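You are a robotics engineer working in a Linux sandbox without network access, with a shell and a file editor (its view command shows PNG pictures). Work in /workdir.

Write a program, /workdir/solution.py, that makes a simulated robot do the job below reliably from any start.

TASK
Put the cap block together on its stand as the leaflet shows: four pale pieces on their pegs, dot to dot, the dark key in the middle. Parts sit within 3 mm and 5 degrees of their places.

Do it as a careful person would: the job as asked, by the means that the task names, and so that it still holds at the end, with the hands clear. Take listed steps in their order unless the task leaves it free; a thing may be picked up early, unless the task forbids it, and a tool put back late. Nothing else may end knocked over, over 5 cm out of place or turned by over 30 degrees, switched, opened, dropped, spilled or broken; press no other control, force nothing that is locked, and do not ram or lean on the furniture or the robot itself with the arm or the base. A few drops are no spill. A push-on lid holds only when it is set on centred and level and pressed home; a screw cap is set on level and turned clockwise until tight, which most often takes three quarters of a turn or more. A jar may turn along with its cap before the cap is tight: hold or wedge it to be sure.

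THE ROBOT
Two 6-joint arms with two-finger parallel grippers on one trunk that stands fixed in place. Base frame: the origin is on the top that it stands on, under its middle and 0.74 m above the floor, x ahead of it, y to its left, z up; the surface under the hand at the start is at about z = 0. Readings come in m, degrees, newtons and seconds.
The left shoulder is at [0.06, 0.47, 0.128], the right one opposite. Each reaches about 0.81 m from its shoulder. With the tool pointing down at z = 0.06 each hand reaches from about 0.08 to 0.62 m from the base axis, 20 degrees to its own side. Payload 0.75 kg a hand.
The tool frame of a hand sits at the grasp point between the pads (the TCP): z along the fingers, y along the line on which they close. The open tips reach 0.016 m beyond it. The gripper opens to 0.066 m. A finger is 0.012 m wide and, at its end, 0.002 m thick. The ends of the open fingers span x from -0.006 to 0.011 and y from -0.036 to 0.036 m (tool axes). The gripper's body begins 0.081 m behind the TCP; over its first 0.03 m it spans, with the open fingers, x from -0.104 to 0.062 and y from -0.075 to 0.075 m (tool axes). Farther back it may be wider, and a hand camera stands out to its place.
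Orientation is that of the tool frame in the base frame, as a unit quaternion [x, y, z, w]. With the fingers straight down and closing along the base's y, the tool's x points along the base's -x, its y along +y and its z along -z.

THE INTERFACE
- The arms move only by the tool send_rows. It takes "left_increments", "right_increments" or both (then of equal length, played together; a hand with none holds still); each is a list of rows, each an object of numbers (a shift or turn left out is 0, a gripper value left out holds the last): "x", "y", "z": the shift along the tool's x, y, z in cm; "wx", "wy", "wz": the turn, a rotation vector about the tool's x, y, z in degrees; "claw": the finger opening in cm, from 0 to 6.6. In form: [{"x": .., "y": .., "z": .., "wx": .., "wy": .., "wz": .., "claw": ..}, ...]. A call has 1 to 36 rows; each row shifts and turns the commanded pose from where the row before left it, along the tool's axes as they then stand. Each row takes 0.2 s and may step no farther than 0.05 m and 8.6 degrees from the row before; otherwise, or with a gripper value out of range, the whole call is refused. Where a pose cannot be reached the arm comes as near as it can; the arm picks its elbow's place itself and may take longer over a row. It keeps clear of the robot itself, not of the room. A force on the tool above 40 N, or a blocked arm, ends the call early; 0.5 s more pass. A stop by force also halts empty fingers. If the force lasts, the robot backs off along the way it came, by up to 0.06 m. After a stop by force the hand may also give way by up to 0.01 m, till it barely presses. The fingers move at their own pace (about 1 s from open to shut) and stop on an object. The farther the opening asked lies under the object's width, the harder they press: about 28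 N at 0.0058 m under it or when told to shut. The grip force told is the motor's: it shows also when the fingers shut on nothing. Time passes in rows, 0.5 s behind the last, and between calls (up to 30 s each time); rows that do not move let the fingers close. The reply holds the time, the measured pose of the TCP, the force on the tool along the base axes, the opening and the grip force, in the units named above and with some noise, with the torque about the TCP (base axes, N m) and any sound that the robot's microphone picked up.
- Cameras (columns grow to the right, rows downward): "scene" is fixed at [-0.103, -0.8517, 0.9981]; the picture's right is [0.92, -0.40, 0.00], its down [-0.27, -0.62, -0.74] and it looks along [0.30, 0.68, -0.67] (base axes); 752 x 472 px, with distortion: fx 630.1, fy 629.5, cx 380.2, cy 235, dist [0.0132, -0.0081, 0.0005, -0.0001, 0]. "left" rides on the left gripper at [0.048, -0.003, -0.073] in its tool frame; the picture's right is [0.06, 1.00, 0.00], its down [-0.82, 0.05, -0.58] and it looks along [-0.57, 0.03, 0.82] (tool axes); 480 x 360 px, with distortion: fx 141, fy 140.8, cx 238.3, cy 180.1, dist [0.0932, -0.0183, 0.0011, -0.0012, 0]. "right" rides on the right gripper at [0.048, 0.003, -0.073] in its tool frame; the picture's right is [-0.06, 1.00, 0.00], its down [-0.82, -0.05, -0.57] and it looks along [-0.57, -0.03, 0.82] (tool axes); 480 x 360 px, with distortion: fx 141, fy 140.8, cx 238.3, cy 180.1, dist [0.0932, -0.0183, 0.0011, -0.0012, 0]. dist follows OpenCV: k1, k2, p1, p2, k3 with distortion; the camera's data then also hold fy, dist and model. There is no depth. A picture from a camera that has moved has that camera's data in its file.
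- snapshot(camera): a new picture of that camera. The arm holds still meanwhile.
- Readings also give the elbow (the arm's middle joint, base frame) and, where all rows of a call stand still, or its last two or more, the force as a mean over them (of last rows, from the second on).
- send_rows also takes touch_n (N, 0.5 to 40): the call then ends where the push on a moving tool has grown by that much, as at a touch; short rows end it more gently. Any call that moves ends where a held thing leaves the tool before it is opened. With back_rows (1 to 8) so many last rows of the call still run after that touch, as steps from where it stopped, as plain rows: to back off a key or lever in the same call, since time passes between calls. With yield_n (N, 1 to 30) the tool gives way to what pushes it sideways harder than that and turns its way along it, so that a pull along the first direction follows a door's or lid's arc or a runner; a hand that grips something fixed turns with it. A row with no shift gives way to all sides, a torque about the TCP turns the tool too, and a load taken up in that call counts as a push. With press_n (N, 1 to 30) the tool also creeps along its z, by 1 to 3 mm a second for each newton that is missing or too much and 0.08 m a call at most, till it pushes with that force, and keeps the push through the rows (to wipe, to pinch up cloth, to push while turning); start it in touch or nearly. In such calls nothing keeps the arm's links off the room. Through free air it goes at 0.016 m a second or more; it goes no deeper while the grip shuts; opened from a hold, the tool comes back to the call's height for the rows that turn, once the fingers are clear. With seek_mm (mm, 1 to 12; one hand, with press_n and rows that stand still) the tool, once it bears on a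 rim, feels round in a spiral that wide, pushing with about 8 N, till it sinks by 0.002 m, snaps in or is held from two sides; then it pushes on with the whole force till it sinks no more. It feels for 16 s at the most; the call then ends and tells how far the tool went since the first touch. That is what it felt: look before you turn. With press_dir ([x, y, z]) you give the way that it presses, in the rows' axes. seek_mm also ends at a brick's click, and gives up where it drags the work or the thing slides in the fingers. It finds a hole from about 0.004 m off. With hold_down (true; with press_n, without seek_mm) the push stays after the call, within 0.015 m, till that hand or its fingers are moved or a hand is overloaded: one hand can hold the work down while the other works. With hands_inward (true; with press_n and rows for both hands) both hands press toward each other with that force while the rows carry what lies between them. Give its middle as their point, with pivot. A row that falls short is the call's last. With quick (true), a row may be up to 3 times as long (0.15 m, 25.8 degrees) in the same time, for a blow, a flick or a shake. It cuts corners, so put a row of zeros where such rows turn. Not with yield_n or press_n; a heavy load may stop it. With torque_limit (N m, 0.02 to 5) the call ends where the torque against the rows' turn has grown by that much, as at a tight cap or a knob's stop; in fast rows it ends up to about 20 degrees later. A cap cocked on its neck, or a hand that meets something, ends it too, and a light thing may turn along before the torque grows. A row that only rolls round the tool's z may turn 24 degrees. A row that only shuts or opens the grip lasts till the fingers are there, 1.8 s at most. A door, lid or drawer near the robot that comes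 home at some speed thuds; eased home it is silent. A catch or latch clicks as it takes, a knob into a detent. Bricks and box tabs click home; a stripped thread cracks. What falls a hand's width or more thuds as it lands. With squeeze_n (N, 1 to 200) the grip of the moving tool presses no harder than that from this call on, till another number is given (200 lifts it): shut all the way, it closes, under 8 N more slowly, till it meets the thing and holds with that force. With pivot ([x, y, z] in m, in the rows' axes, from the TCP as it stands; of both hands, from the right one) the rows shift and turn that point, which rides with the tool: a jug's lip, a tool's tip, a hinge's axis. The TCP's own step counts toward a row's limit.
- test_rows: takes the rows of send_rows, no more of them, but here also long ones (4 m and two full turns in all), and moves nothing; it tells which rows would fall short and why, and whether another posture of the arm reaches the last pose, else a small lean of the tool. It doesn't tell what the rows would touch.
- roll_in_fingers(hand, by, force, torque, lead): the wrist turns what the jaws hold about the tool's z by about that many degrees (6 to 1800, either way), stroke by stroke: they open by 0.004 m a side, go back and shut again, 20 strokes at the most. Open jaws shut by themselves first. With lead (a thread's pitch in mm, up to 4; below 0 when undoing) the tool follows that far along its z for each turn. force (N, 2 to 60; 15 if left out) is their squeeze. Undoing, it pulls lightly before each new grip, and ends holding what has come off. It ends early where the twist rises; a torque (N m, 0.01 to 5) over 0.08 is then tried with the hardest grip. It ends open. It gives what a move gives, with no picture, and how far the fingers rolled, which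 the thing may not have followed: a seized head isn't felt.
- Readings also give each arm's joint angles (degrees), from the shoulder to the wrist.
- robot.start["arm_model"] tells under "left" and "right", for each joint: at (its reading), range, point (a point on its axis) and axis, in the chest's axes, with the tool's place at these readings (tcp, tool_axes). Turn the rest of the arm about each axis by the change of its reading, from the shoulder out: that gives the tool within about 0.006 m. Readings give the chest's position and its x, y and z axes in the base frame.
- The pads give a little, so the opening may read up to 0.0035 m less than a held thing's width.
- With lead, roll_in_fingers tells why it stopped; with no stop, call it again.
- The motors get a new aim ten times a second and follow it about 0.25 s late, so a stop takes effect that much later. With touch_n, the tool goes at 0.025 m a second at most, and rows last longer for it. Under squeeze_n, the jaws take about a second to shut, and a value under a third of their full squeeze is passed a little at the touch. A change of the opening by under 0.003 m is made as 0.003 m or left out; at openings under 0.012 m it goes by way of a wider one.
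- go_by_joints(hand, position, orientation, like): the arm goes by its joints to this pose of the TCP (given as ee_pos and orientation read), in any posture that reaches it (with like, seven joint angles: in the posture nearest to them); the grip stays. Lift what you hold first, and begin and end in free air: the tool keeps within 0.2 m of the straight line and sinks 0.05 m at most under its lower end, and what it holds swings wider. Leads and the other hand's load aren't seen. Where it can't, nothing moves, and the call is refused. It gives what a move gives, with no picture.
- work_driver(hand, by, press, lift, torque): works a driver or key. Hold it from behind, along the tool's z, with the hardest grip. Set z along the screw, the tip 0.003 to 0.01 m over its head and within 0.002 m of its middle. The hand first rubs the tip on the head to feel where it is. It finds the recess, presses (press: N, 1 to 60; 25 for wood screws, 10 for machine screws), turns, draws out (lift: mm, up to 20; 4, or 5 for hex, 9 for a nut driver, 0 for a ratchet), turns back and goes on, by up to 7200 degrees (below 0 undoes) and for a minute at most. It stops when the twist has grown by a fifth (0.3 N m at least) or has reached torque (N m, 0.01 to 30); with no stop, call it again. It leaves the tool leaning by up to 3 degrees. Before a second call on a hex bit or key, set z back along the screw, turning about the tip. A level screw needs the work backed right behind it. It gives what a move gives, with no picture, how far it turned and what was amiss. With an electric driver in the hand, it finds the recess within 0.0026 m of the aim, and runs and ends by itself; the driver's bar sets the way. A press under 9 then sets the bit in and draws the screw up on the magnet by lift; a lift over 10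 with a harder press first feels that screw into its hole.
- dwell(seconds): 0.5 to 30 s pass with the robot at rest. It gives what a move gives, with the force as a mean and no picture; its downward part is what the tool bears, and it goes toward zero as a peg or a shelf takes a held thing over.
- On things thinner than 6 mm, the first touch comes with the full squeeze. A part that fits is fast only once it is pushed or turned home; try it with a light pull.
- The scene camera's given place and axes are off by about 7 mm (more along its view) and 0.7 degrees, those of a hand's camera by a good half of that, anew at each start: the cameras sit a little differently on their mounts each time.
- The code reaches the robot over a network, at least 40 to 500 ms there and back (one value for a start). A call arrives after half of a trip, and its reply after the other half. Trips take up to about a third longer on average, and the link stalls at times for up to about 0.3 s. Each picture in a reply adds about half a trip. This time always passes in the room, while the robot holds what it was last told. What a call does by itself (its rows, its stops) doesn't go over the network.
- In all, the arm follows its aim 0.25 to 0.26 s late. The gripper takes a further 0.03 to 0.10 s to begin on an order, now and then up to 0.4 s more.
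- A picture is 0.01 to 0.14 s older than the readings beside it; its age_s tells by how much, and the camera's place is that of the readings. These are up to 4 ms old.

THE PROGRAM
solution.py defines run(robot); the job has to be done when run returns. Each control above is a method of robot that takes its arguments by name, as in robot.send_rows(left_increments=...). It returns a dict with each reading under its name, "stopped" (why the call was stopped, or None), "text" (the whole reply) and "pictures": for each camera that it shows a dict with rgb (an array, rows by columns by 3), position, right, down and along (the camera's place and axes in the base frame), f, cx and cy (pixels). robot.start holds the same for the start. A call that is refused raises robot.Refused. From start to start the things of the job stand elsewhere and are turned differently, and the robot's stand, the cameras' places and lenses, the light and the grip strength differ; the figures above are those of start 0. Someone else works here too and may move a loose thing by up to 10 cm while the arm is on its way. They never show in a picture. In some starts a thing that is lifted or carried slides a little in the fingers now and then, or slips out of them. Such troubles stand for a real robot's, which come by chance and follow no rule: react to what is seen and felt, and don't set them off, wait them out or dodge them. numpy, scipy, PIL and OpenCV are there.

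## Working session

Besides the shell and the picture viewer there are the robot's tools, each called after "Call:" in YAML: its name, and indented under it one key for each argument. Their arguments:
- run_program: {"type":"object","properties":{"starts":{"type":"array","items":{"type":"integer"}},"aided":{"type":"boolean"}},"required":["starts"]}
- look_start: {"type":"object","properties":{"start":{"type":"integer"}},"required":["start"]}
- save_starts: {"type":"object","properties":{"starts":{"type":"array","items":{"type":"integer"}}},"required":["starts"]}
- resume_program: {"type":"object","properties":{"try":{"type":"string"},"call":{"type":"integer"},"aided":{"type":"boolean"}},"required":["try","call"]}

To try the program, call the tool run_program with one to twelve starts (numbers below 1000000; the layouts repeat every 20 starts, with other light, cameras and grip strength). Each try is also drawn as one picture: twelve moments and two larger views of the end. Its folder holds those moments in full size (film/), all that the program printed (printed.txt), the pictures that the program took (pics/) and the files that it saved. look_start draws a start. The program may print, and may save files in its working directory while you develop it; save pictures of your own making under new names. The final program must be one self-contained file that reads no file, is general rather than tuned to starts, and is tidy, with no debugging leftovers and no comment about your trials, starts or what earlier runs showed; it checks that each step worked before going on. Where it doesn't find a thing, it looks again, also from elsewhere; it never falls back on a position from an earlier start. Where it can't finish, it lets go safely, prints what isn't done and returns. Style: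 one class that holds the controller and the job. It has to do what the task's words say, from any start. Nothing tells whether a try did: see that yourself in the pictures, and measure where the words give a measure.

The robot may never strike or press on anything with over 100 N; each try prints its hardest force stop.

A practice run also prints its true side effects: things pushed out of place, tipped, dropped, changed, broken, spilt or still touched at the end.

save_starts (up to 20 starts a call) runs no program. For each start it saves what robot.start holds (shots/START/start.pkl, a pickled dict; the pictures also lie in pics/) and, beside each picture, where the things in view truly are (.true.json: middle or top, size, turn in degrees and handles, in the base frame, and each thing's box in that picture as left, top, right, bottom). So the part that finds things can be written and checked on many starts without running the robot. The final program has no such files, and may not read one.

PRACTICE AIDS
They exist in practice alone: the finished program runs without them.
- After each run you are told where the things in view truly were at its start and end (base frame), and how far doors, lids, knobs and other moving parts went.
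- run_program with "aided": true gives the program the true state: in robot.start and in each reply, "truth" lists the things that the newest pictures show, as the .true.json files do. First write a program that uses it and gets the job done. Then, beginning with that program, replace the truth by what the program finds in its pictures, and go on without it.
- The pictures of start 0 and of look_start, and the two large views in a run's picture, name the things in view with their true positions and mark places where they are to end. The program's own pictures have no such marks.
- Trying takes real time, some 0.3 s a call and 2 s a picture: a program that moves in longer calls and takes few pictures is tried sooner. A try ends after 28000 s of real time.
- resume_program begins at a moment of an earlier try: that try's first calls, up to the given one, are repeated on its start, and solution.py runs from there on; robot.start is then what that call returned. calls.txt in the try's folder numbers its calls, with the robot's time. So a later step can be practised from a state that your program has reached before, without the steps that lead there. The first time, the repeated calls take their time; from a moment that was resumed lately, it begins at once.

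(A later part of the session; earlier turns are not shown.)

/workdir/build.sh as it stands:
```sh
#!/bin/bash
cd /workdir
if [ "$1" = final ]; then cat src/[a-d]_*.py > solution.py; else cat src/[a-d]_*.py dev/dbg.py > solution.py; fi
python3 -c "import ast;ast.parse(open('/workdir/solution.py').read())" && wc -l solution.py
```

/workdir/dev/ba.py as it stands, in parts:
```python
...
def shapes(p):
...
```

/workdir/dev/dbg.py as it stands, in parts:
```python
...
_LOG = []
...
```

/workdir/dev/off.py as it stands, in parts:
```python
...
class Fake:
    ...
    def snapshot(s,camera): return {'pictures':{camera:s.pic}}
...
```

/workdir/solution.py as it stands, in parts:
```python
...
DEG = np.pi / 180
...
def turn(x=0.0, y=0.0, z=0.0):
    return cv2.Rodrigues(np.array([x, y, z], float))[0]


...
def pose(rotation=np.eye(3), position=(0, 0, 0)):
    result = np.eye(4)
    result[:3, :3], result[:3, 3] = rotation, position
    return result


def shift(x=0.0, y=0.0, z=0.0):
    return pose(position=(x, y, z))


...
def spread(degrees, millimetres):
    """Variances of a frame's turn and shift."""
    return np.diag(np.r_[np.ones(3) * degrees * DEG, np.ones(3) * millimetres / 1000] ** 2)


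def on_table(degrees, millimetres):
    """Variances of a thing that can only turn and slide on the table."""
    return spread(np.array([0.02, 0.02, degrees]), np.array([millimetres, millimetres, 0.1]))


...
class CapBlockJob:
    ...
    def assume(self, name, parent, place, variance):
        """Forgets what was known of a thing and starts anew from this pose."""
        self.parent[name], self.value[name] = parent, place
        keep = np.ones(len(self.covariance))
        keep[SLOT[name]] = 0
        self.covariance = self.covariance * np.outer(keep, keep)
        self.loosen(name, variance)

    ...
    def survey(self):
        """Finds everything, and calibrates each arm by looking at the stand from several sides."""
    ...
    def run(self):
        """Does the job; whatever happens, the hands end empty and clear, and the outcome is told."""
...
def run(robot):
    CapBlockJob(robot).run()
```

Call:
run_program:
  starts: [563452,674573,785694,896715,907836,918957,929078,930199,44402,55504,66616,77718]

```text
start 563452: the program ran to its end; ended at 636 s after 274 calls; force stops 0; side effects: none; picture: runs/058_start563452/film.png
truly, at the start (base frame, m): brow piece middle [0.229, 0.214, 0.044], turned -43.0 degrees; nape piece middle [0.328, -0.289, 0.043], turned -54.0 degrees; side piece middle [0.274, -0.17, 0.043], turned -82.0 degrees; side piece middle [0.372, 0.13, 0.043], turned 151.0 degrees; block key middle [0.367, -0.074, 0.044], turned -22.0 degrees; cap block leaflet middle [0.559, -0.111, 0.133], turned -88.0 degrees
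truly, at the end (base frame, m): brow piece middle [0.177, 0.02, 0.094], turned -90.0 degrees; nape piece middle [0.293, 0.02, 0.093], turned -90.0 degrees; side piece middle [0.234, 0.072, 0.093], turned -90.0 degrees; side piece middle [0.235, -0.033, 0.093], turned -90.0 degrees; block key middle [0.234, 0.02, 0.094], turned -91.0 degrees
The cap block is together.

start 674573: the program ran to its end; ended at 451 s after 200 calls; force stops 0; side effects: none; picture: runs/058_start674573/film.png
truly, at the start (base frame, m): brow piece middle [0.244, 0.213, 0.044], turned -109.0 degrees; nape piece middle [0.307, -0.224, 0.043], turned -38.0 degrees; side piece middle [0.294, -0.053, 0.043], turned -74.0 degrees; side piece middle [0.485, 0.33, 0.043], turned 105.0 degrees; block key middle [0.385, 0.219, 0.044], turned 7.0 degrees; cap block leaflet middle [0.63, -0.014, 0.133], turned -100.0 degrees
truly, at the end (base frame, m): brow piece middle [0.277, 0.07, 0.094], turned -90.0 degrees; nape piece middle [0.392, 0.07, 0.093], turned -90.0 degrees; side piece middle [0.334, 0.123, 0.093], turned -90.0 degrees; side piece middle [0.334, 0.018, 0.093], turned -90.0 degrees; block key middle [0.334, 0.07, 0.094], turned -90.0 degrees
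The cap block is together.

start 785694: the program ran to its end; ended at 788 s after 348 calls; force stops 0; side effects: none; picture: runs/058_start785694/film.png
truly, at the start (base frame, m): brow piece middle [0.239, 0.152, 0.044], turned -103.0 degrees; nape piece middle [0.191, -0.172, 0.043], turned -43.0 degrees; side piece middle [0.385, -0.096, 0.043], turned 120.0 degrees; side piece middle [0.34, 0.392, 0.043], turned 171.0 degrees; block key middle [0.415, 0.201, 0.044], turned 104.0 degrees; cap block leaflet middle [0.668, 0.113, 0.133], turned -100.0 degrees
truly, at the end (base frame, m): brow piece middle [0.277, 0.02, 0.094], turned -91.0 degrees; nape piece middle [0.393, 0.02, 0.093], turned -90.0 degrees; side piece middle [0.335, 0.072, 0.093], turned -91.0 degrees; side piece middle [0.334, -0.033, 0.093], turned -90.0 degrees; block key middle [0.335, 0.019, 0.094], turned -89.0 degrees
The green side sits badly in the fingers and is put back.
The black side has slipped out of the fingers.
The black side sits badly in the fingers and is put back.
The cap block is together.

start 896715: the program ran to its end; ended at 536 s after 265 calls; force stops 0; side effects: none; picture: runs/058_start896715/film.png
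truly, at the start (base frame, m): brow piece middle [0.274, 0.037, 0.044], turned -51.0 degrees; nape piece middle [0.201, -0.363, 0.043], turned -36.0 degrees; side piece middle [0.264, -0.227, 0.043], turned 106.0 degrees; side piece middle [0.503, 0.314, 0.043], turned -119.0 degrees; block key middle [0.45, 0.094, 0.044], turned -25.0 degrees; cap block leaflet middle [0.671, -0.084, 0.133], turned -95.0 degrees
truly, at the end (base frame, m): brow piece middle [0.277, -0.08, 0.094], turned -90.0 degrees; nape piece middle [0.393, -0.08, 0.093], turned -90.0 degrees; side piece middle [0.335, -0.028, 0.093], turned -89.0 degrees; side piece middle [0.335, -0.132, 0.093], turned -90.0 degrees; block key middle [0.334, -0.079, 0.094], turned -90.0 degrees
The black side has slipped out of the fingers.
The cap block is together.

start 907836: the program ran to its end; ended at 683 s after 283 calls; force stops 0; side effects: none; picture: runs/058_start907836/film.png
truly, at the start (base frame, m): brow piece middle [0.312, 0.13, 0.044], turned -76.0 degrees; nape piece middle [0.217, -0.328, 0.043], turned -32.0 degrees; side piece middle [0.336, -0.352, 0.043], turned -174.0 degrees; side piece middle [0.169, 0.307, 0.043], turned 49.0 degrees; block key middle [0.408, -0.05, 0.044], turned -144.0 degrees; cap block leaflet middle [0.575, -0.108, 0.133], turned -95.0 degrees
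truly, at the end (base frame, m): brow piece middle [0.177, -0.08, 0.094], turned -90.0 degrees; nape piece middle [0.293, -0.08, 0.093], turned -90.0 degrees; side piece middle [0.235, -0.028, 0.093], turned -90.0 degrees; side piece middle [0.234, -0.133, 0.093], turned -90.0 degrees; block key middle [0.234, -0.08, 0.094], turned -90.0 degrees
The black side has slipped out of the fingers.
The cap block is together.

start 918957: the program ran to its end; ended at 478 s after 234 calls; force stops 0; side effects: none; picture: runs/058_start918957/film.png
truly, at the start (base frame, m): brow piece middle [0.165, 0.036, 0.044], turned -80.0 degrees; nape piece middle [0.186, -0.306, 0.043], turned 22.0 degrees; side piece middle [0.497, -0.313, 0.043], turned 6.0 degrees; side piece middle [0.357, 0.223, 0.043], turned -106.0 degrees; block key middle [0.417, 0.351, 0.044], turned -136.0 degrees; cap block leaflet middle [0.612, 0.025, 0.133], turned -90.0 degrees
truly, at the end (base frame, m): brow piece middle [0.227, -0.08, 0.094], turned -90.0 degrees; nape piece middle [0.343, -0.08, 0.093], turned -90.0 degrees; side piece middle [0.284, -0.027, 0.093], turned -90.0 degrees; side piece middle [0.284, -0.133, 0.093], turned -90.0 degrees; block key middle [0.284, -0.081, 0.094], turned -89.0 degrees
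The cap block is together.

start 929078: the program ran to its end; ended at 526 s after 235 calls; force stops 0; side effects: none; picture: runs/058_start929078/film.png
truly, at the start (base frame, m): brow piece middle [0.112, 0.155, 0.044], turned -95.0 degrees; nape piece middle [0.29, -0.322, 0.043], turned -22.0 degrees; side piece middle [0.285, -0.222, 0.043], turned 82.0 degrees; side piece middle [0.337, 0.29, 0.043], turned -79.0 degrees; block key middle [0.402, 0.071, 0.044], turned 39.0 degrees; cap block leaflet middle [0.569, -0.021, 0.133], turned -93.0 degrees
truly, at the end (base frame, m): brow piece middle [0.177, -0.03, 0.094], turned -90.0 degrees; nape piece middle [0.292, -0.03, 0.093], turned -90.0 degrees; side piece middle [0.234, 0.023, 0.093], turned -90.0 degrees; side piece middle [0.235, -0.082, 0.093], turned -90.0 degrees; block key middle [0.234, -0.031, 0.094], turned -90.0 degrees
The cap block is together.

start 930199: the program ran to its end; ended at 349 s after 141 calls; force stops 0; side effects: none; picture: runs/058_start930199/film.png
truly, at the start (base frame, m): brow piece middle [0.11, 0.222, 0.044], turned -36.0 degrees; nape piece middle [0.284, -0.29, 0.043], turned -47.0 degrees; side piece middle [0.248, -0.167, 0.043], turned -89.0 degrees; side piece middle [0.348, 0.394, 0.043], turned -171.0 degrees; block key middle [0.336, 0.109, 0.044], turned -176.0 degrees; cap block leaflet middle [0.565, 0.01, 0.133], turned -90.0 degrees
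truly, at the end (base frame, m): brow piece middle [0.177, 0.02, 0.094], turned -90.0 degrees; nape piece middle [0.292, 0.02, 0.093], turned -90.0 degrees; side piece middle [0.083, 0.077, 0.023], turned 72.0 degrees; side piece middle [0.348, 0.394, 0.043], turned -171.0 degrees; block key middle [0.336, 0.109, 0.044], turned -176.0 degrees
The green side has slipped out of the fingers.
Not done: there is no way to take hold of the green side.
Not in the block: green side, black side, key.

start 44402: the program ran to its end; ended at 440 s after 223 calls; force stops 0; side effects: none; picture: runs/058_start44402/film.png
truly, at the start (base frame, m): brow piece middle [0.065, 0.263, 0.044], turned -44.0 degrees; nape piece middle [0.032, -0.245, 0.043], turned -40.0 degrees; side piece middle [0.337, -0.229, 0.043], turned -129.0 degrees; side piece middle [0.249, 0.357, 0.043], turned 84.0 degrees; block key middle [0.253, 0.256, 0.044], turned 32.0 degrees; cap block leaflet middle [0.524, 0.09, 0.133], turned -94.0 degrees
truly, at the end (base frame, m): brow piece middle [0.127, 0.07, 0.094], turned -90.0 degrees; nape piece middle [0.242, 0.07, 0.093], turned -90.0 degrees; side piece middle [0.185, 0.123, 0.093], turned -90.0 degrees; side piece middle [0.185, 0.018, 0.093], turned -90.0 degrees; block key middle [0.185, 0.071, 0.094], turned -90.0 degrees
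The cap block is together.

start 55504: the program ran to its end; ended at 583 s after 236 calls; force stops 0; side effects: none; picture: runs/058_start55504/film.png
truly, at the start (base frame, m): brow piece middle [0.297, 0.176, 0.044], turned -94.0 degrees; nape piece middle [0.314, -0.259, 0.043], turned -25.0 degrees; side piece middle [0.202, -0.12, 0.043], turned 69.0 degrees; side piece middle [0.393, 0.345, 0.043], turned 56.0 degrees; block key middle [0.453, 0.228, 0.044], turned -88.0 degrees; cap block leaflet middle [0.515, -0.077, 0.133], turned -94.0 degrees
truly, at the end (base frame, m): brow piece middle [0.227, 0.02, 0.094], turned -90.0 degrees; nape piece middle [0.343, 0.02, 0.093], turned -90.0 degrees; side piece middle [0.284, 0.073, 0.093], turned -90.0 degrees; side piece middle [0.285, -0.033, 0.093], turned -90.0 degrees; block key middle [0.286, 0.019, 0.094], turned -90.0 degrees
The cap block is together.

start 66616: the program ran to its end; ended at 423 s after 204 calls; force stops 0; side effects: none; picture: runs/058_start66616/film.png
truly, at the start (base frame, m): brow piece middle [0.312, 0.13, 0.044], turned -76.0 degrees; nape piece middle [0.217, -0.328, 0.043], turned -32.0 degrees; side piece middle [0.336, -0.352, 0.043], turned -174.0 degrees; side piece middle [0.169, 0.307, 0.043], turned 49.0 degrees; block key middle [0.408, -0.05, 0.044], turned -144.0 degrees; cap block leaflet middle [0.575, -0.108, 0.133], turned -95.0 degrees
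truly, at the end (base frame, m): brow piece middle [0.177, -0.08, 0.094], turned -90.0 degrees; nape piece middle [0.293, -0.08, 0.093], turned -90.0 degrees; side piece middle [0.235, -0.028, 0.093], turned -90.0 degrees; side piece middle [0.235, -0.132, 0.093], turned -90.0 degrees; block key middle [0.236, -0.079, 0.094], turned -89.0 degrees
The cap block is together.

start 77718: the program ran to its end; ended at 704 s after 333 calls; force stops 0; side effects: none; picture: runs/058_start77718/film.png
truly, at the start (base frame, m): brow piece middle [0.112, 0.155, 0.044], turned -95.0 degrees; nape piece middle [0.29, -0.322, 0.043], turned -22.0 degrees; side piece middle [0.285, -0.222, 0.043], turned 82.0 degrees; side piece middle [0.337, 0.29, 0.043], turned -79.0 degrees; block key middle [0.402, 0.071, 0.044], turned 39.0 degrees; cap block leaflet middle [0.569, -0.021, 0.133], turned -93.0 degrees
truly, at the end (base frame, m): brow piece middle [0.177, -0.03, 0.094], turned -90.0 degrees; nape piece middle [0.293, -0.03, 0.093], turned -90.0 degrees; side piece middle [0.234, 0.023, 0.093], turned -90.0 degrees; side piece middle [0.234, -0.083, 0.093], turned -90.0 degrees; block key middle [0.235, -0.031, 0.094], turned -90.0 degrees
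The brow sits badly in the fingers and is put back.
The black side has slipped out of the fingers.
The black side sits badly in the fingers and is put back.
The cap block is together.
```

View /workdir/runs/058_start930199/film.png

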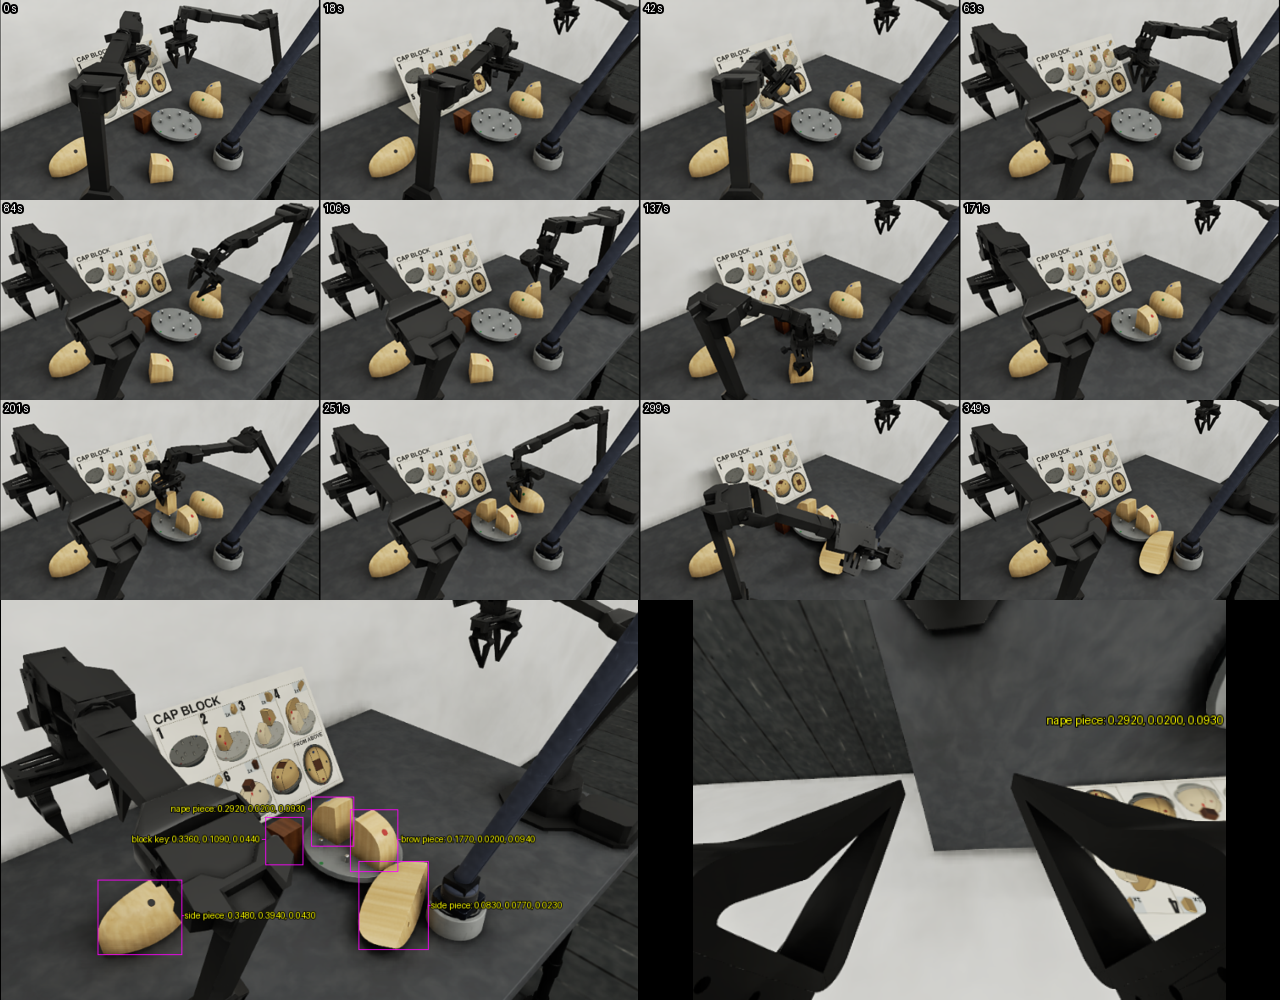

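View /workdir/runs/054_start112/film.png

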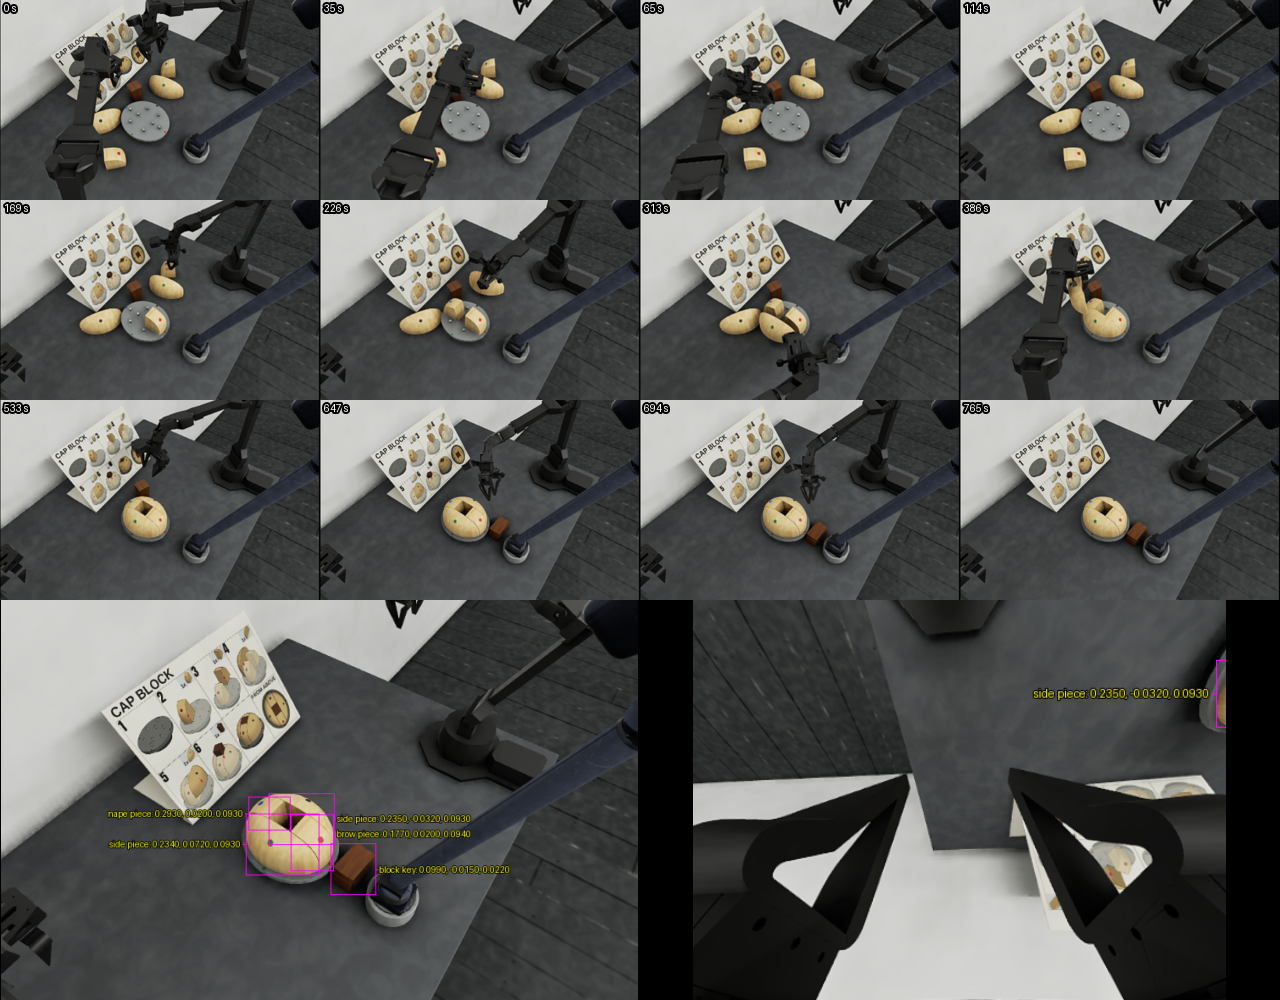

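```bash
cd /workdir; cp solution.py dev/final_v5.py; ls dev; cat dev/dbg.py; cat dev/resume.py; sed -n 95,141p runs/058_start930199/calls.txt | paste - - - ; ls runs/058_start930199/pics | tail -30
```

```text
ba.py
ba2.py
ba3.py
ba_by.pkl
ba_init.pkl
ba_res.pkl
base.py
belief1.pkl
belief8.pkl
dbg.py
dots.py
ed.py
ev.sh
explore1.py
explore2.py
final_v5.py
holes.py
k.sh
k0.py
kin1.py
kin2.py
mont.py
o1.txt
o2.txt
off.py
pegs.py
pl.py
rect.pkl
resume.py
sab.py
shape.pkl
show.py
slips.py
st.py
t1.py
t10.py
t11.py
t12.py
t13.py
t14.py
t15.py
t16.py
t17.py
t18.py
t19.py
t2.py
t20.py
t21.py
t22.py
t23.py
t24.py
t25.py
t26.py
t27.py
t28.py
t29.py
t3.py
t30.py
t31.py
t4.py
t5.py
t6.py
t7.py
t8.py
t9.py
topple.py
x1.py
x10.py
x11_black.py
x11_brow.py
x11_key.py
x11_nape.py
x2.py
x3.py
x4.py
x5.py
x6.py
x7.py
x8.py
x9.py


# ================= development logging =================
import pickle, time, traceback
np.set_printoptions(precision=2, suppress=True, linewidth=220)
_LOG = []
_out, _file = print, open('dbg.txt', 'w')
def print(*a):
    _out(*a, file=_file, flush=True)
    if str(a[0]).startswith(('Not ', 'The cap', 'Traceback', '!')): _out(*a)
_KEEP = ('joints', 'command', 'sag', 'heading', 'mount', 'doubted', 'working', 'key_evidence', 'leaflet', 'setbacks', 'offered', 'value', 'parent', 'covariance')
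import copy
def _wrap(method, post=None, pre=None):
    orig = getattr(CapBlockJob, method)
    def f(self, *a, **k):
        if pre: pre(self, *a, **k)
        r = orig(self, *a, **k)
        if post: post(self, r, *a, **k)
        return r
    setattr(CapBlockJob, method, f)
def _rel(self, n):
    R = invert(self.where('stand')) @ self.where(n)
    return f"{n} blk {self.in_block(n)*1000} {turn_vector(R)/DEG}"
def _drive(self, r, hand, stops, stride=0.02, touching=False, **k):
    T = self.tool_at(hand, stops[-1]); H = self.where(hand); n = self.held(hand)
    _LOG.append(dict(kind='drive', hand=hand, goal=stops[-1], q=self.joints[hand], cmd=arm_joints(hand, self.command[hand]), heading=self.heading[hand].copy(), touching=touching, load=n, stride=stride))
    print(f"  #{self._n} t{self.reply['time_s']:.0f} drive {hand[0]} {'T' if touching else ' '} at {H[:3,3]*1000} miss {(H-T)[:3,3]*1000} {turn_vector(H@invert(T))/DEG} F{np.array(self.reply[hand+'_wrist_force']).round()}", '' if r else 'STOPPED', _rel(self, n) if n and self.misfit(n) < 0.13 else '')
def _reply(self, r, hand, reply):
    self._n += 1
    if reply['stopped']: print('  STOP', reply['stopped'][:110])
    for l in reply['text'].split('\n'):
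        if 'out of reach' in l: print('  STOP REACH', l[:160])
        if not l.startswith(('left', 'right', 'chest', 'time_s', 'stopped', 'stops so far')): print('  TEXT', l[:200])
    for k in reply:
        if 'sound' in k or 'heard' in k: print('  SOUND', reply[k])
def _view_pre(self, camera):
    self._n += 1; self._pre = dict(kind='view', n=self._n, camera=camera, belief=self.belief(), doubted=set(self.doubted), joints=dict(self.joints), mount=self.mount, reply={k: v for k, v in self.reply.items() if k != 'pictures'}); self._m = None
def _fitw(self, r, view, names, tries):
    if self._m is None: self._m = r
def _obs(self, r, camera):
    self._pre['after'] = self.belief(); self._pre['doubted_after'] = set(self.doubted); self._pre['leaflet'] = self.leaflet; self._pre['state'] = {k: copy.copy(getattr(self, k)) for k in _KEEP if hasattr(self, k)}; _LOG.append(self._pre)
    n = self.held(camera) if camera in SIDE else None
    print(f" #{self._n} see {camera}", {k[:2]: f'{m.hits}/{m.tested}' for k, m in self._m.items() if m.tested}, sorted(k[:2] for k in r), ('DOUBT', self.doubted) if self.doubted else '',
          (f"grip {invert(self.value[n])[:3,3]*1000} {turn_vector(invert(self.value[n])[:3,:3]@self._grip[:3,:3].T)/DEG} w{self.opening(camera)} " + (_rel(self, n) if self.misfit(n) < 0.13 else '')) if n else '')
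def _plan(self, r, name, aside):
    if r: self._grip = r.grip
    print('PLAN', name, 'ASIDE' if aside else '', self.middle(name)*1000, r and (r.hand, 'toolz', r.grip[:3, 2], 'toolx', r.grip[:3, 0], 'at', r.grip[:3, 3]*1000, r.spot is not None and (r.spot[:3, 3], turn_vector(r.spot)/DEG)))
def _search(self, r, view, name):
    if r: print('  found', name, self.middle(name)*1000, turn_vector(self.where(name))/DEG, 'up', self.where(name)[2,:3], self.parent[name], 'free' if self.covariance[SLOT[name],SLOT[name]][0,0] > 1e-6 else '')
def _refit(self, r, view, name):
    m = self.match(view, name, 3)
    print('  refit', name, r, m.hits, m.tested)
_wrap('drive', _drive); _wrap('take_reply', _reply); _wrap('take_view', pre=_view_pre); _wrap('fit_widely', _fitw); _wrap('observe', _obs)
_wrap('plan_carry', _plan); _wrap('search', _search); _wrap('refit', _refit)
_wrap('set_fingers', lambda s, r, h, o: print(f"  #{s._n} fingers", h, o, s.opening(h), s.reply[h+'_grasp_force']))
_wrap('let_go', lambda s, r, h, n, p: print('LETGO', _rel(s, n), 'misfit', round(s.misfit(n)*1000, 2)))
_wrap('pick', lambda s, r, h, n, g: print('PICK', n, r))
_wrap('insert', lambda s, r, h, n: print('INSERT', n, r))
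_wrap('feel_in', lambda s, r, h, n: print(f'  #{s._n} FEEL t', s.reply['time_s'], _rel(s, n)))
_wrap('weigh_key', lambda s, r, v: print('  keyev', round(s.key_evidence, 1), round(turn_vector(s.where('key'))[2]/DEG)))
_wrap('press_key', lambda s, r: print('PRESSKEY', r))
_wrap('inspect', lambda s, r: print('INSPECT', r))
_wrap('plan_slide', lambda s, r, n: print('PLANPUSH', n, r and (r.hand, r.opening, (s.where(n)@r.tools[0])[:3,2], (s.where(n)@r.tools[0])[:3,3]*1000, (s.where(n)@r.tools[-1])[:3,3]*1000)))
_wrap('nudge', pre=lambda s, n: print('NUDGE', n, s.middle(n)*1000, s.where(n)[2,:3]))
_wrap('find', pre=lambda s, n: print('FIND', n))
_wrap('route', lambda s, r, h, e: print('  NO ROUTE' if r is None else f'  route {len(r)} top {max(s.tool_at(h, j)[2, 3] for j in r):.3f}', f'cpu {time.process_time()-s._t:.1f}'), pre=lambda s, *a: setattr(s, '_t', time.process_time()))
def _misfit(self, name):
    c = self.shapes[name].skin
    return np.linalg.norm(apply(invert(self.where("stand")) @ self.where(name), c) - c, axis=1).max()
CapBlockJob.misfit = _misfit
CapBlockJob._n = 0
def run(robot):
    t = time.process_time()
    if '_STATE' in globals():
        job = CapBlockJob(SimpleNamespace(start=_START)); job.robot = robot; job.reply = robot.start; job.__dict__.update(_STATE); job._grip = np.eye(4); job.survey = lambda: None
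    else:
        job = CapBlockJob(robot)
    try:
        _test(job) if '_test' in globals() else job.run()
    except Exception:
        print(traceback.format_exc())
    for n in PIECES:
        if n in job.value and 'stand' in job.value: print('END', _rel(job, n))
    if 'stand' in job.value: print('END stand', job.where('stand')[:3, 3]*1000, turn_vector(job.where('stand'))/DEG, 'cpu', round(time.process_time()-t), 'calls', job._n)
    _out('cpu', round(time.process_time()-t))
    pickle.dump(_LOG, open('log.pkl', 'wb'))
def _bear(self, r, hand, rows, force, **k):
    if 'hold_down' in k: print('    roll tip', (apply(self.where(hand), (0, 0, .016)) * 1000).round(), np.array(self.reply[hand + '_wrist_force']).round())
_wrap('bear_down', _bear)
# usage: resume.py RUN N [testfile]  -> writes solution.py that goes on from view N of that run
from off import *
import base64,subprocess
subprocess.run('/workdir/build.sh')
e=load_run(sys.argv[1])[int(sys.argv[2])]
st=e.get('state') or dict(value=e['after'][0],parent=e['after'][1],covariance=e['after'][2],joints=e['joints'],mount=e['mount'],doubted=e['doubted_after'],leaflet=e.get('leaflet'),working=e['camera'],sag={h:SAG for h in SIDE},heading={h:np.zeros(6) for h in SIDE},command={h:arm_frames(h,e['joints'][h]+SAG)[0] for h in SIDE})
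s=pickle.load(open('/workdir/shots/0/start.pkl','rb'))
s={k:v for k,v in s.items() if k!='text'}
s['pictures']={c:{k:v for k,v in p.items() if k!='rgb'} for c,p in s['pictures'].items()}
with open('/workdir/solution.py','a') as f:
    f.write("import base64\n_STATE,_START=pickle.loads(base64.b64decode(%r))\n"%base64.b64encode(pickle.dumps((st,s))))
    if len(sys.argv)>3: f.write(open(sys.argv[3]).read())
95 217.4 s go_by_joints	96 217.7 s snapshot	97 219.3 s send_rows
98 220.8 s send_rows	99 224.2 s send_rows	100 224.4 s snapshot
101 237.7 s send_rows	102 239.3 s send_rows	103 239.5 s snapshot
104 241.7 s send_rows	105 241.9 s snapshot	106 244.1 s send_rows
107 244.3 s snapshot	108 246.5 s send_rows	109 246.7 s snapshot
110 248.5 s send_rows	111 248.7 s snapshot	112 251.0 s send_rows
113 251.2 s snapshot	114 263.4 s send_rows	115 265.5 s send_rows
116 266.4 s go_by_joints	117 268.6 s send_rows	118 271.1 s send_rows
119 279.9 s send_rows	120 280.8 s send_rows	121 281.8 s go_by_joints
122 288.2 s send_rows	123 288.5 s snapshot	124 294.0 s send_rows
125 294.3 s snapshot	126 299.4 s send_rows	127 299.7 s snapshot
128 307.5 s send_rows	129 307.7 s snapshot	130 312.1 s send_rows
131 312.4 s snapshot	132 317.6 s send_rows	133 317.9 s snapshot
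134 325.7 s send_rows	135 326.0 s snapshot	136 331.1 s send_rows
137 331.3 s snapshot	138 336.4 s send_rows	139 336.6 s snapshot
140 347.9 s send_rows	141 349.3 s send_rows	
129_right.json
129_right.png
131_right.json
131_right.png
133_right.json
133_right.png
135_right.json
135_right.png
137_right.json
137_right.png
140_right.json
140_right.png
152_left.json
152_left.png
154_left.json
154_left.png
157_left.json
157_left.png
159_left.json
159_left.png
161_left.json
161_left.png
164_left.json
164_left.png
166_left.json
166_left.png
168_left.json
168_left.png
171_left.json
171_left.png
```

```bash
cd /workdir/dev; cat off.py pl.py; cat t31.py t30.py | head -120; cat topple.py sab.py ../sab.sh; tail -30 ../runs/054_start112/dbg.txt | cut -c1-220
```

```text
import sys,time,pickle,json,os
src=''.join(open('/workdir/src/'+f).read() for f in sorted(os.listdir('/workdir/src')) if f.endswith('.py') and f[0] in 'abcd')
exec(compile(src,'sol','exec'))
from mont import mont
np.set_printoptions(precision=4,suppress=True,linewidth=200)
def truth_poses(things,shapes):
    out={};k=0
    for t in things:
        nm=t['name'].split()[0]
        if nm=='cap': continue
        if nm=='side': nm=['green side','black side'][k]; k+=1
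        if nm=='block': nm='key'
        c=shapes[nm].centre*[1,1,0]
        out[nm]=pose(turn(z=(t['yaw']+90)*DEG),t['centre'][:2]+[0])@shift(*-c)
    return out
def err(job,nm,W):
    P=job.where(nm); c=job.shapes[nm].centre
    y=turn_vector(invert(W)@P)[2]/DEG
    if nm=='key': y=(y+90)%180-90
    return np.r_[(apply(P,c)-apply(W,c))*1000,y].round(1)
def overlay(job,view,scale=1):
    im=cv2.resize(view.rgb.astype(np.uint8),None,fx=scale,fy=scale,interpolation=cv2.INTER_CUBIC)
    I=invert(job.where(view.camera+' camera'))
    for nm in job.known():
        for V in [job.shapes[nm].corners]+[m.corners for m,_,_ in job.visible_dots(view,nm)]:
            l=outline(view,apply(I@job.where(nm),V))
            if l: cv2.polylines(im,[np.int32(((l.pixels+0.5)*scale-0.5)*16)],True,(255,0,255) if nm not in job.doubted else (0,255,255),1,cv2.LINE_AA,4)
    cs,_=cv2.findContours(np.uint8(view.covered>0),cv2.RETR_LIST,cv2.CHAIN_APPROX_SIMPLE)
    cv2.polylines(im,[c*scale for c in cs],True,(0,120,0),1)
    return im
class Fake:
    def __init__(s,start): s.start=start; s.pic=None
    def snapshot(s,camera): return {'pictures':{camera:s.pic}}
def see(job,cam,pic,r=None):
    job.robot.pic=pic
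    if r is not None: job.reply=r
    out=job.observe(cam)
    return out,job.take_view(cam)
import glob
def load_run(path):
    path=glob.glob('/workdir/runs/'+path+'*')[0] if not os.path.isdir(path) else path
    L=[e for e in pickle.load(open(path+'/log.pkl','rb')) if e['kind']=='view']
    files={c:sorted(glob.glob(f'{path}/pics/*_{c}.png'))[1:] for c in ('scene','left','right')}
    for e in L: e["file"]=files[e['camera']].pop(0)
    return {e['n']:e for e in L if 'after' in e}
def picture(e):
    p=json.load(open(e['file'][:-3]+'json')); p['rgb']=cv2.imread(e['file'])[...,::-1].copy(); return p
_job=None
def job_at(e,after=False):
    global _job
    if _job is None: _job=CapBlockJob(Fake(pickle.load(open('/workdir/shots/0/start.pkl','rb'))))
    job=_job; job.restore(e['after'] if after else e['belief']); job.doubted=set(e['doubted_after'] if after else e['doubted']); job.joints=dict(e['joints']); job.mount=e['mount']; job.reply=e['reply']; job.robot.pic=picture(e); job.leaflet=e.get('leaflet')
    return job
def marks(job,view,scale=1,mask=None):
    base=view.rgb if mask is None else view.rgb*0.6+view.masks[mask][...,None]*[0,0,100]
    im=cv2.resize(np.clip(base,0,255).astype(np.uint8),None,fx=scale,fy=scale,interpolation=cv2.INTER_CUBIC)
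    C=job.where(view.camera+' camera'); I=invert(C)
    for nm in job.known():
        sh=job.shapes[nm]; l=outline(view,apply(I@job.where(nm),job.traced(nm) if hasattr(job,'traced') else sh.corners))
        if not l: continue
        use=l.inside&job.in_sight(view,nm,apply(C,l.points),l.pixels,True)
        t,f=find_edges(view,view.masks[sh.paint],l.pixels,l.outward,3,nm!='stand')
        for p,u,a,b in zip(l.pixels,use,t,f):
            cv2.circle(im,tuple(np.int32(((p+.5)*scale-.5)*16)),16,(90,90,200) if not u else (255,0,0) if not b else (0,255,0) if abs(a)<1 else (255,255,0),-1,cv2.LINE_AA,4)
    return im
import pickle,numpy as np,cv2
from mont import mont
by=pickle.load(open('ba_by.pkl','rb'))
def sc(P,r,rng,k=4000):
    im=np.full((400,900,3),90,np.uint8)
    for (a,b),e in zip(P,r):
        t=np.clip(e/0.001,-1,1); col=(255,int(255*(1-t)),int(255*(1-t))) if t>0 else (int(255*(1+t)),int(255*(1+t)),255)
        cv2.circle(im,(int(450+a*k),int(380-b*k)),2,col,-1)
    return im
A=np.r_[by['brow'],by['nape'],by['key']]; G=np.r_[by['green'],by['black']*[1,-1,1,1,1]]; St=by['stand']
mont([sc(A[:,[0,2]],A[:,4],0),sc(A[:,[0,1]]+[0,0.045],A[:,4],0),sc(G[:,[0,2]],G[:,4],0),sc(G[:,[0,1]],G[:,4],0),sc(G[:,[1,2]],G[:,4],0),sc(np.c_[np.arctan2(St[:,1]/0.0897,St[:,0]/0.1067)/30,St[:,4]*30+0.045],St[:,4],0)],'../v/a.png',2)
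import pickle,sys,numpy as np
for run in sys.argv[1:]:
    L=[e for e in pickle.load(open(f'/workdir/runs/{run}/log.pkl','rb')) if e['kind']=='view' and 'reply' in e]
    last=None; out=[]
    for e in L:
        if e['camera']=='scene': continue
        o='left' if e['camera']=='right' else 'right'; p=(o[0],*np.round(np.array(e['reply'][o+'_ee_pos'])*1000).astype(int).tolist())
        if last is None or p[0]!=last[0] or max(abs(a-b) for a,b in zip(p[1:],last[1:]))>2: out.append(f"#{e['n']}{p}"); last=p
    print(run,' '.join(out[:16]).replace(', ',','))
from off import *
R=load_run('032_start111'); self=job=job_at(R[283],True); name='key'
shape, place, obstacles = self.shapes[name], self.where(name), self.obstacles(name)
skin=apply(place,shape.skin); print(job.lowest(name), job.doubted, job.parent)
for ahead in ring(1,1,count=8):
    steps=np.linspace(0,0.07,6); rooms=[self.clearance(skin + ahead * step, obstacles) for step in steps]
    P=list(self.pushes(name, ahead))
    stroke = self.plan_stroke(name, place, ((opening, [shift(*ahead * step) @ tool for step in steps], cost) for opening, tool, cost in P))
    print(ahead.round(1),(np.array(rooms)*1000).round(), bool(stroke), round(max(job.headroom(apply(t,np.r_[finger_points(o),job.body]),obstacles) for o,t,c in P),3))

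# ---- practice only: knock pieces over, then stand them up again ----
def _test(job):
    seed = int(abs(job.robot.start['pictures']['scene']['position'][0]) * 1e6); rng = np.random.default_rng(seed)
    job.survey()
    def findall():
        for _ in range(8):
            miss = [n for n in PIECES if n in job.doubted or n not in job.value]
            if not miss: return
            job.find(miss[0])
    for name in rng.permutation(['key', 'key', 'brow', 'nape', 'brow', 'nape', 'green side', 'black side']).tolist():
        findall(); shape, place = job.shapes[name], job.where(name)
        if not resting(place): continue
        dirs = [(0, 1, 0), (0, -1, 0)]; plan = None
        for d in rng.permutation(dirs):
            ahead = place[:3, :3] @ d; skin = apply(place, shape.skin)
            if min(job.clearance(skin + ahead * s, job.obstacles(name)) for s in (0.03, 0.06, 0.09)) < 0.005 or remoteness(job.middle(name) + 0.07 * ahead) > 1.15: continue
            strokes = []
            for o, tool, c in job.pushes(name, ahead):
                tool = shift(z=0.06) @ tool; strokes.append((o, [shift(*ahead * s) @ tool for s in np.arange(0, 0.1, 0.015)], c))
            plan = job.plan_stroke(name, place, strokes)
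            if plan: break
        if not plan: continue
        job.plan_slide = lambda n: plan; job.nudge(name); del job.plan_slide
        findall(); print('! TOPPLED', name, d, (job.middle(name) * 1000).round(), job.where(name)[2, :3])
        for k in range(6):
            if resting(job.where(name)): break
            kind = 'grip' if job.options(name, job.where(name)) else 'right' if job.plan_righting(name, job.where(name)) else 'slide'
            ok = job.carry(name, aside=True) or job.nudge(name); findall()
            print('!    ', kind, ok, (job.middle(name) * 1000).round(), job.where(name)[2, :3])
            if not ok: break

# ---- practice only: drop pieces on purpose to exercise the recovery ----
_send = CapBlockJob.send
def _sab(self, hand, rows, **options):
    if not hasattr(self, '_rng'):
        self._rng = np.random.default_rng(int(abs(self.robot.start['pictures']['scene']['position'][0]) * 1e6) + 7); self._drops = 0
    rng, name = self._rng, self.held(hand)
    moving = len(rows) > 9 and not options and self.opening(hand) > 0.03
    if name and moving and self._drops < MAXDROPS and rng.random() < PDROP.get(name, 0.2) and self.where(name)[2, 3] > 0.02:
        self._drops += 1
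        k = int(rng.integers(1, len(rows) - 2))
        if rng.random() < PTIP:
            _send(self, hand, rows[:k]); self.command_joints(hand, self.joints[hand])
            if self.room(name, shift(z=0.02) @ self.where(name)) > 0.03:
                a = rng.uniform(0, 2 * np.pi); v = np.array([np.cos(a), np.sin(a), 0]) * 33 * DEG
                for s in (1, -1):
                    tool = shift(z=0.02) @ about(self.middle(name), s * v) @ self.where(hand)
                    if reachable(self.solve(hand, tool)):
                        self._drops += 100; self.slide_to(hand, tool); self._drops -= 100; break
            _send(self, hand, [dict(claw=6.6), {}, {}])
        else:
            rows = [dict(r) for r in rows[:k + 2]]; rows[k]['claw'] = 6.6
            _send(self, hand, rows)
        print('! DROP', name, self.middle(name) * 1000, self.where(name)[2, :3])
        self.reply = dict(self.reply); self.command_joints(hand, self.joints[hand])
        return False
    return _send(self, hand, rows, **options)
CapBlockJob.send = _sab
def _truth(self, r, name):
    t = self.robot.snapshot(camera='scene').get('truth', []); self._n += 1; _LOG.append(dict(kind='view', n=self._n, camera='scene'))
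    print('  FOUND', name, self.middle(name) * 1000, self.where(name)[2, :3], 'TRUTH', [(x['name'][:5], np.array(x['centre']) * 1000) for x in t if name.split()[-1] in x['name']])
_wrap('find', _truth)
MAXDROPS, PDROP, PTIP = 3, {"key": 0.5, "brow": 0.25, "nape": 0.25}, 0.6
#!/bin/bash
cd /workdir; ./build.sh; cat dev/sab.py >> solution.py
  #339 t735 drive r   at [ 98.63 -72.96 219.35] miss [-0.5  -1.49  1.41] [ 0.13  0.12 -0.09] F[0. 3. 2.]  
  refit key True 44 62
 #340 see right {'st': '29/59', 'br': '6/6', 'gr': '8/8', 'bl': '58/62', 'ke': '28/62'} ['bl', 'ke']  
  route 9 top 0.210 cpu 0.1
  #341 t739 drive r   at [189.24 -72.34 159.95] miss [ 0.87  1.17 -1.48] [-0.16 -0.06 -0.15] F[-2. -3. -1.]  
  refit key False 5 58
  found key [105.57 -13.23  24.25] [ 75.    79.35 -66.17] up [-0.98 -0.05 -0.18] None free
 #342 see right {'st': '10/59', 'br': '8/9', 'na': '9/9', 'bl': '61/63', 'ke': '7/57'} ['bl', 'ke']  
  route 8 top 0.165 cpu 0.1
  #343 t747 drive r   at [119.72 -62.21 165.04] miss [-0.26  0.86  0.02] [0.11 0.2  0.34] F[ 0.  0. -2.]  
 #344 see right {'st': '42/62', 'br': '32/32', 'gr': '61/65', 'bl': '12/13', 'ke': '66/76'} ['br', 'gr', 'ke', 'st']  
  route 15 top 0.164 cpu 0.1
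  #345 t756 drive r   at [ 96.37 -84.98 154.54] miss [-0.83 -1.9   1.07] [-0.05 -0.04  0.38] F[-0.  3.  0.]  
  refit black side stand 40 52
  refit key True 47 63
 #346 see right {'st': '38/80', 'br': '18/18', 'bl': '40/52', 'ke': '46/63'} ['bl', 'br', 'ke']  
  FOUND key [104.06 -11.8   21.82] [-0.97 -0.08 -0.24] TRUTH [('block', array([ 99., -15.,  22.]))]
PLAN key  [104.06 -11.8   21.82] None
NUDGE key [104.06 -11.8   21.82] [-0.97 -0.08 -0.24]
PLANPUSH key None
Not done: there is no way to take hold of the key.
  route 27 top 0.300 cpu 0.3
  #348 t765 drive r   at [ 278.85 -469.68  301.38] miss [-1.15  0.32  1.38] [-0.52 -0.86 -0.59] F[ 1. -0. -1.]  
Not in the block: key.
END brow blk [0.22 0.43 0.32] [-0.04 -0.05  0.17]
END nape blk [ 0.22 -0.15  0.2 ] [-0.04 -0.1  -0.01]
END green side blk [-0.57  0.09  0.46] [ 0.06  0.15 -0.12]
END black side blk [-0.61 -0.05  0.64] [ 0.48  0.62 -0.59]
END key blk [-134.78   10.02  -17.56] [ 78.6   82.2  -66.48]
END stand [240.01  20.33  49.92] [ 0.01  0.   -0.07] cpu 136 calls 348
```

```bash
cd /workdir; ./build.sh; cat >> solution.py <<'E'
def _test(job):
    job.offered = {'brow', 'nape'}
    job.survey()
    for n in ('brow', 'nape'):
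        job.assume(n, 'stand', pose(), spread(0.3, 0.5))
    job.survey = lambda: None
    job.run()
E
```

```text
1676 solution.py
```

Call:
resume_program:
  try: "058_start930199"
  call: 141
  aided: true

```text
start 930199: the program crashed; ended at 349 s after 0 calls; force stops 0; side effects: none; picture: runs/059_start930199/film.png
truly, at the start (base frame, m): brow piece middle [0.11, 0.222, 0.044], turned -36.0 degrees; nape piece middle [0.284, -0.29, 0.043], turned -47.0 degrees; side piece middle [0.248, -0.167, 0.043], turned -89.0 degrees; side piece middle [0.348, 0.394, 0.043], turned -171.0 degrees; block key middle [0.336, 0.109, 0.044], turned -176.0 degrees; cap block leaflet middle [0.565, 0.01, 0.133], turned -90.0 degrees
truly, at the end (base frame, m): brow piece middle [0.177, 0.02, 0.094], turned -90.0 degrees; nape piece middle [0.292, 0.02, 0.093], turned -90.0 degrees; side piece middle [0.083, 0.077, 0.023], turned 72.0 degrees; side piece middle [0.348, 0.394, 0.043], turned -171.0 degrees; block key middle [0.336, 0.109, 0.044], turned -176.0 degrees
Traceback (most recent call last):
  File "solution.py", line 1664, in run
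    job = CapBlockJob(robot)
  File "solution.py", line 492, in __init__
    self.value = {"scene camera": camera_pose(robot.start["pictures"]["scene"])}
                                              ~~~~~~~~~~~~~~~~~~~~~~~^^^^^^^^^
KeyError: 'scene'
```

```bash
cd /workdir; cat > dev/fresh.py <<'E'
_run = run
def run(robot):
    pics = {c: robot.snapshot(camera=c)['pictures'][c] for c in ('scene', 'left', 'right')}
    class R:
        start = dict(robot.start, pictures=pics)
        def __getattr__(s, k): return getattr(robot, k)
    for c in pics: _LOG.append(dict(kind='view', n=-1, camera=c))
    _run(R())
def _test(job):
    job.offered = set(SEATED)
    job.survey()
    for n in SEATED:
        job.assume(n, 'stand', pose(), spread(0.3, 0.5))
    job.survey = lambda: None
    job.run()
E
./build.sh; cat dev/fresh.py >> solution.py; echo "SEATED = ('brow', 'nape')" >> solution.py
```

```text
1676 solution.py
```

Call:
resume_program:
  try: "058_start930199"
  call: 141
  aided: true

```text
start 930199: the program ran to its end; ended at 1055 s after 213 calls; force stops 0; side effects: none; picture: runs/060_start930199/film.png
truly, at the start (base frame, m): brow piece middle [0.11, 0.222, 0.044], turned -36.0 degrees; nape piece middle [0.284, -0.29, 0.043], turned -47.0 degrees; side piece middle [0.248, -0.167, 0.043], turned -89.0 degrees; side piece middle [0.348, 0.394, 0.043], turned -171.0 degrees; block key middle [0.336, 0.109, 0.044], turned -176.0 degrees; cap block leaflet middle [0.565, 0.01, 0.133], turned -90.0 degrees
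truly, at the end (base frame, m): brow piece middle [0.177, 0.02, 0.094], turned -90.0 degrees; nape piece middle [0.292, 0.02, 0.093], turned -90.0 degrees; side piece middle [0.083, 0.077, 0.023], turned 72.0 degrees; side piece middle [0.348, 0.394, 0.043], turned -171.0 degrees; block key middle [0.336, 0.109, 0.044], turned -176.0 degrees
Traceback (most recent call last):
  File "solution.py", line 1666, in run
    _test(job) if '_test' in globals() else job.run()
    ~~~~~^^^^^
  File "solution.py", line 1687, in _test
    job.survey()
    ~~~~~~~~~~^^
  File "solution.py", line 1261, in survey
    self.find("stand")
    ~~~~~~~~~^^^^^^^^^
  File "solution.py", line 1604, in f
    r = orig(self, *a, **k)
  File "solution.py", line 1250, in find
    raise RuntimeError(f"the {name} is not to be seen")
RuntimeError: the stand is not to be seen

cpu 93
```

```bash
cd /workdir; python3 - <<'E'
s=open('dev/fresh.py').read()
s=s.replace("""    job.survey()
    for n in SEATED:
        job.assume(n, 'stand', pose(), spread(0.3, 0.5))
""","""    job.assume('stand', None, shift(*STAND, 0.05), on_table(1, 3))
    for n in SEATED:
        job.assume(n, 'stand', pose(), spread(0.3, 0.5))
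    job.survey()
    for n, (p, f, yaw) in LYING.items():
        job.assume(n, None, pose(turn(z=yaw * DEG), (*p, 0)) @ job.shapes[n].fallen[f], on_table(5, 5)); job.doubted.add(n)
""")
open('dev/fresh.py','w').write(s)
E
./build.sh; cat dev/fresh.py >> solution.py; echo "SEATED, STAND, LYING = ('brow', 'nape'), (0.235, 0.02), {'green side': ((0.083, 0.077), 1, 0)}" >> solution.py
```

```text
1676 solution.py
```

Call:
resume_program:
  try: "058_start930199"
  call: 141
  aided: true

```text
start 930199: the program ran to its end; ended at 516 s after 55 calls; force stops 0; side effects: none; picture: runs/061_start930199/film.png
truly, at the start (base frame, m): brow piece middle [0.11, 0.222, 0.044], turned -36.0 degrees; nape piece middle [0.284, -0.29, 0.043], turned -47.0 degrees; side piece middle [0.248, -0.167, 0.043], turned -89.0 degrees; side piece middle [0.348, 0.394, 0.043], turned -171.0 degrees; block key middle [0.336, 0.109, 0.044], turned -176.0 degrees; cap block leaflet middle [0.565, 0.01, 0.133], turned -90.0 degrees
truly, at the end (base frame, m): brow piece middle [0.177, 0.02, 0.094], turned -90.0 degrees; nape piece middle [0.292, 0.02, 0.093], turned -90.0 degrees; side piece middle [0.083, 0.077, 0.023], turned 72.0 degrees; side piece middle [0.348, 0.394, 0.043], turned -171.0 degrees; block key middle [0.336, 0.109, 0.044], turned -176.0 degrees
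Not done: there is no way to take hold of the green side.
Not in the block: green side, black side, key.
cpu 31
```

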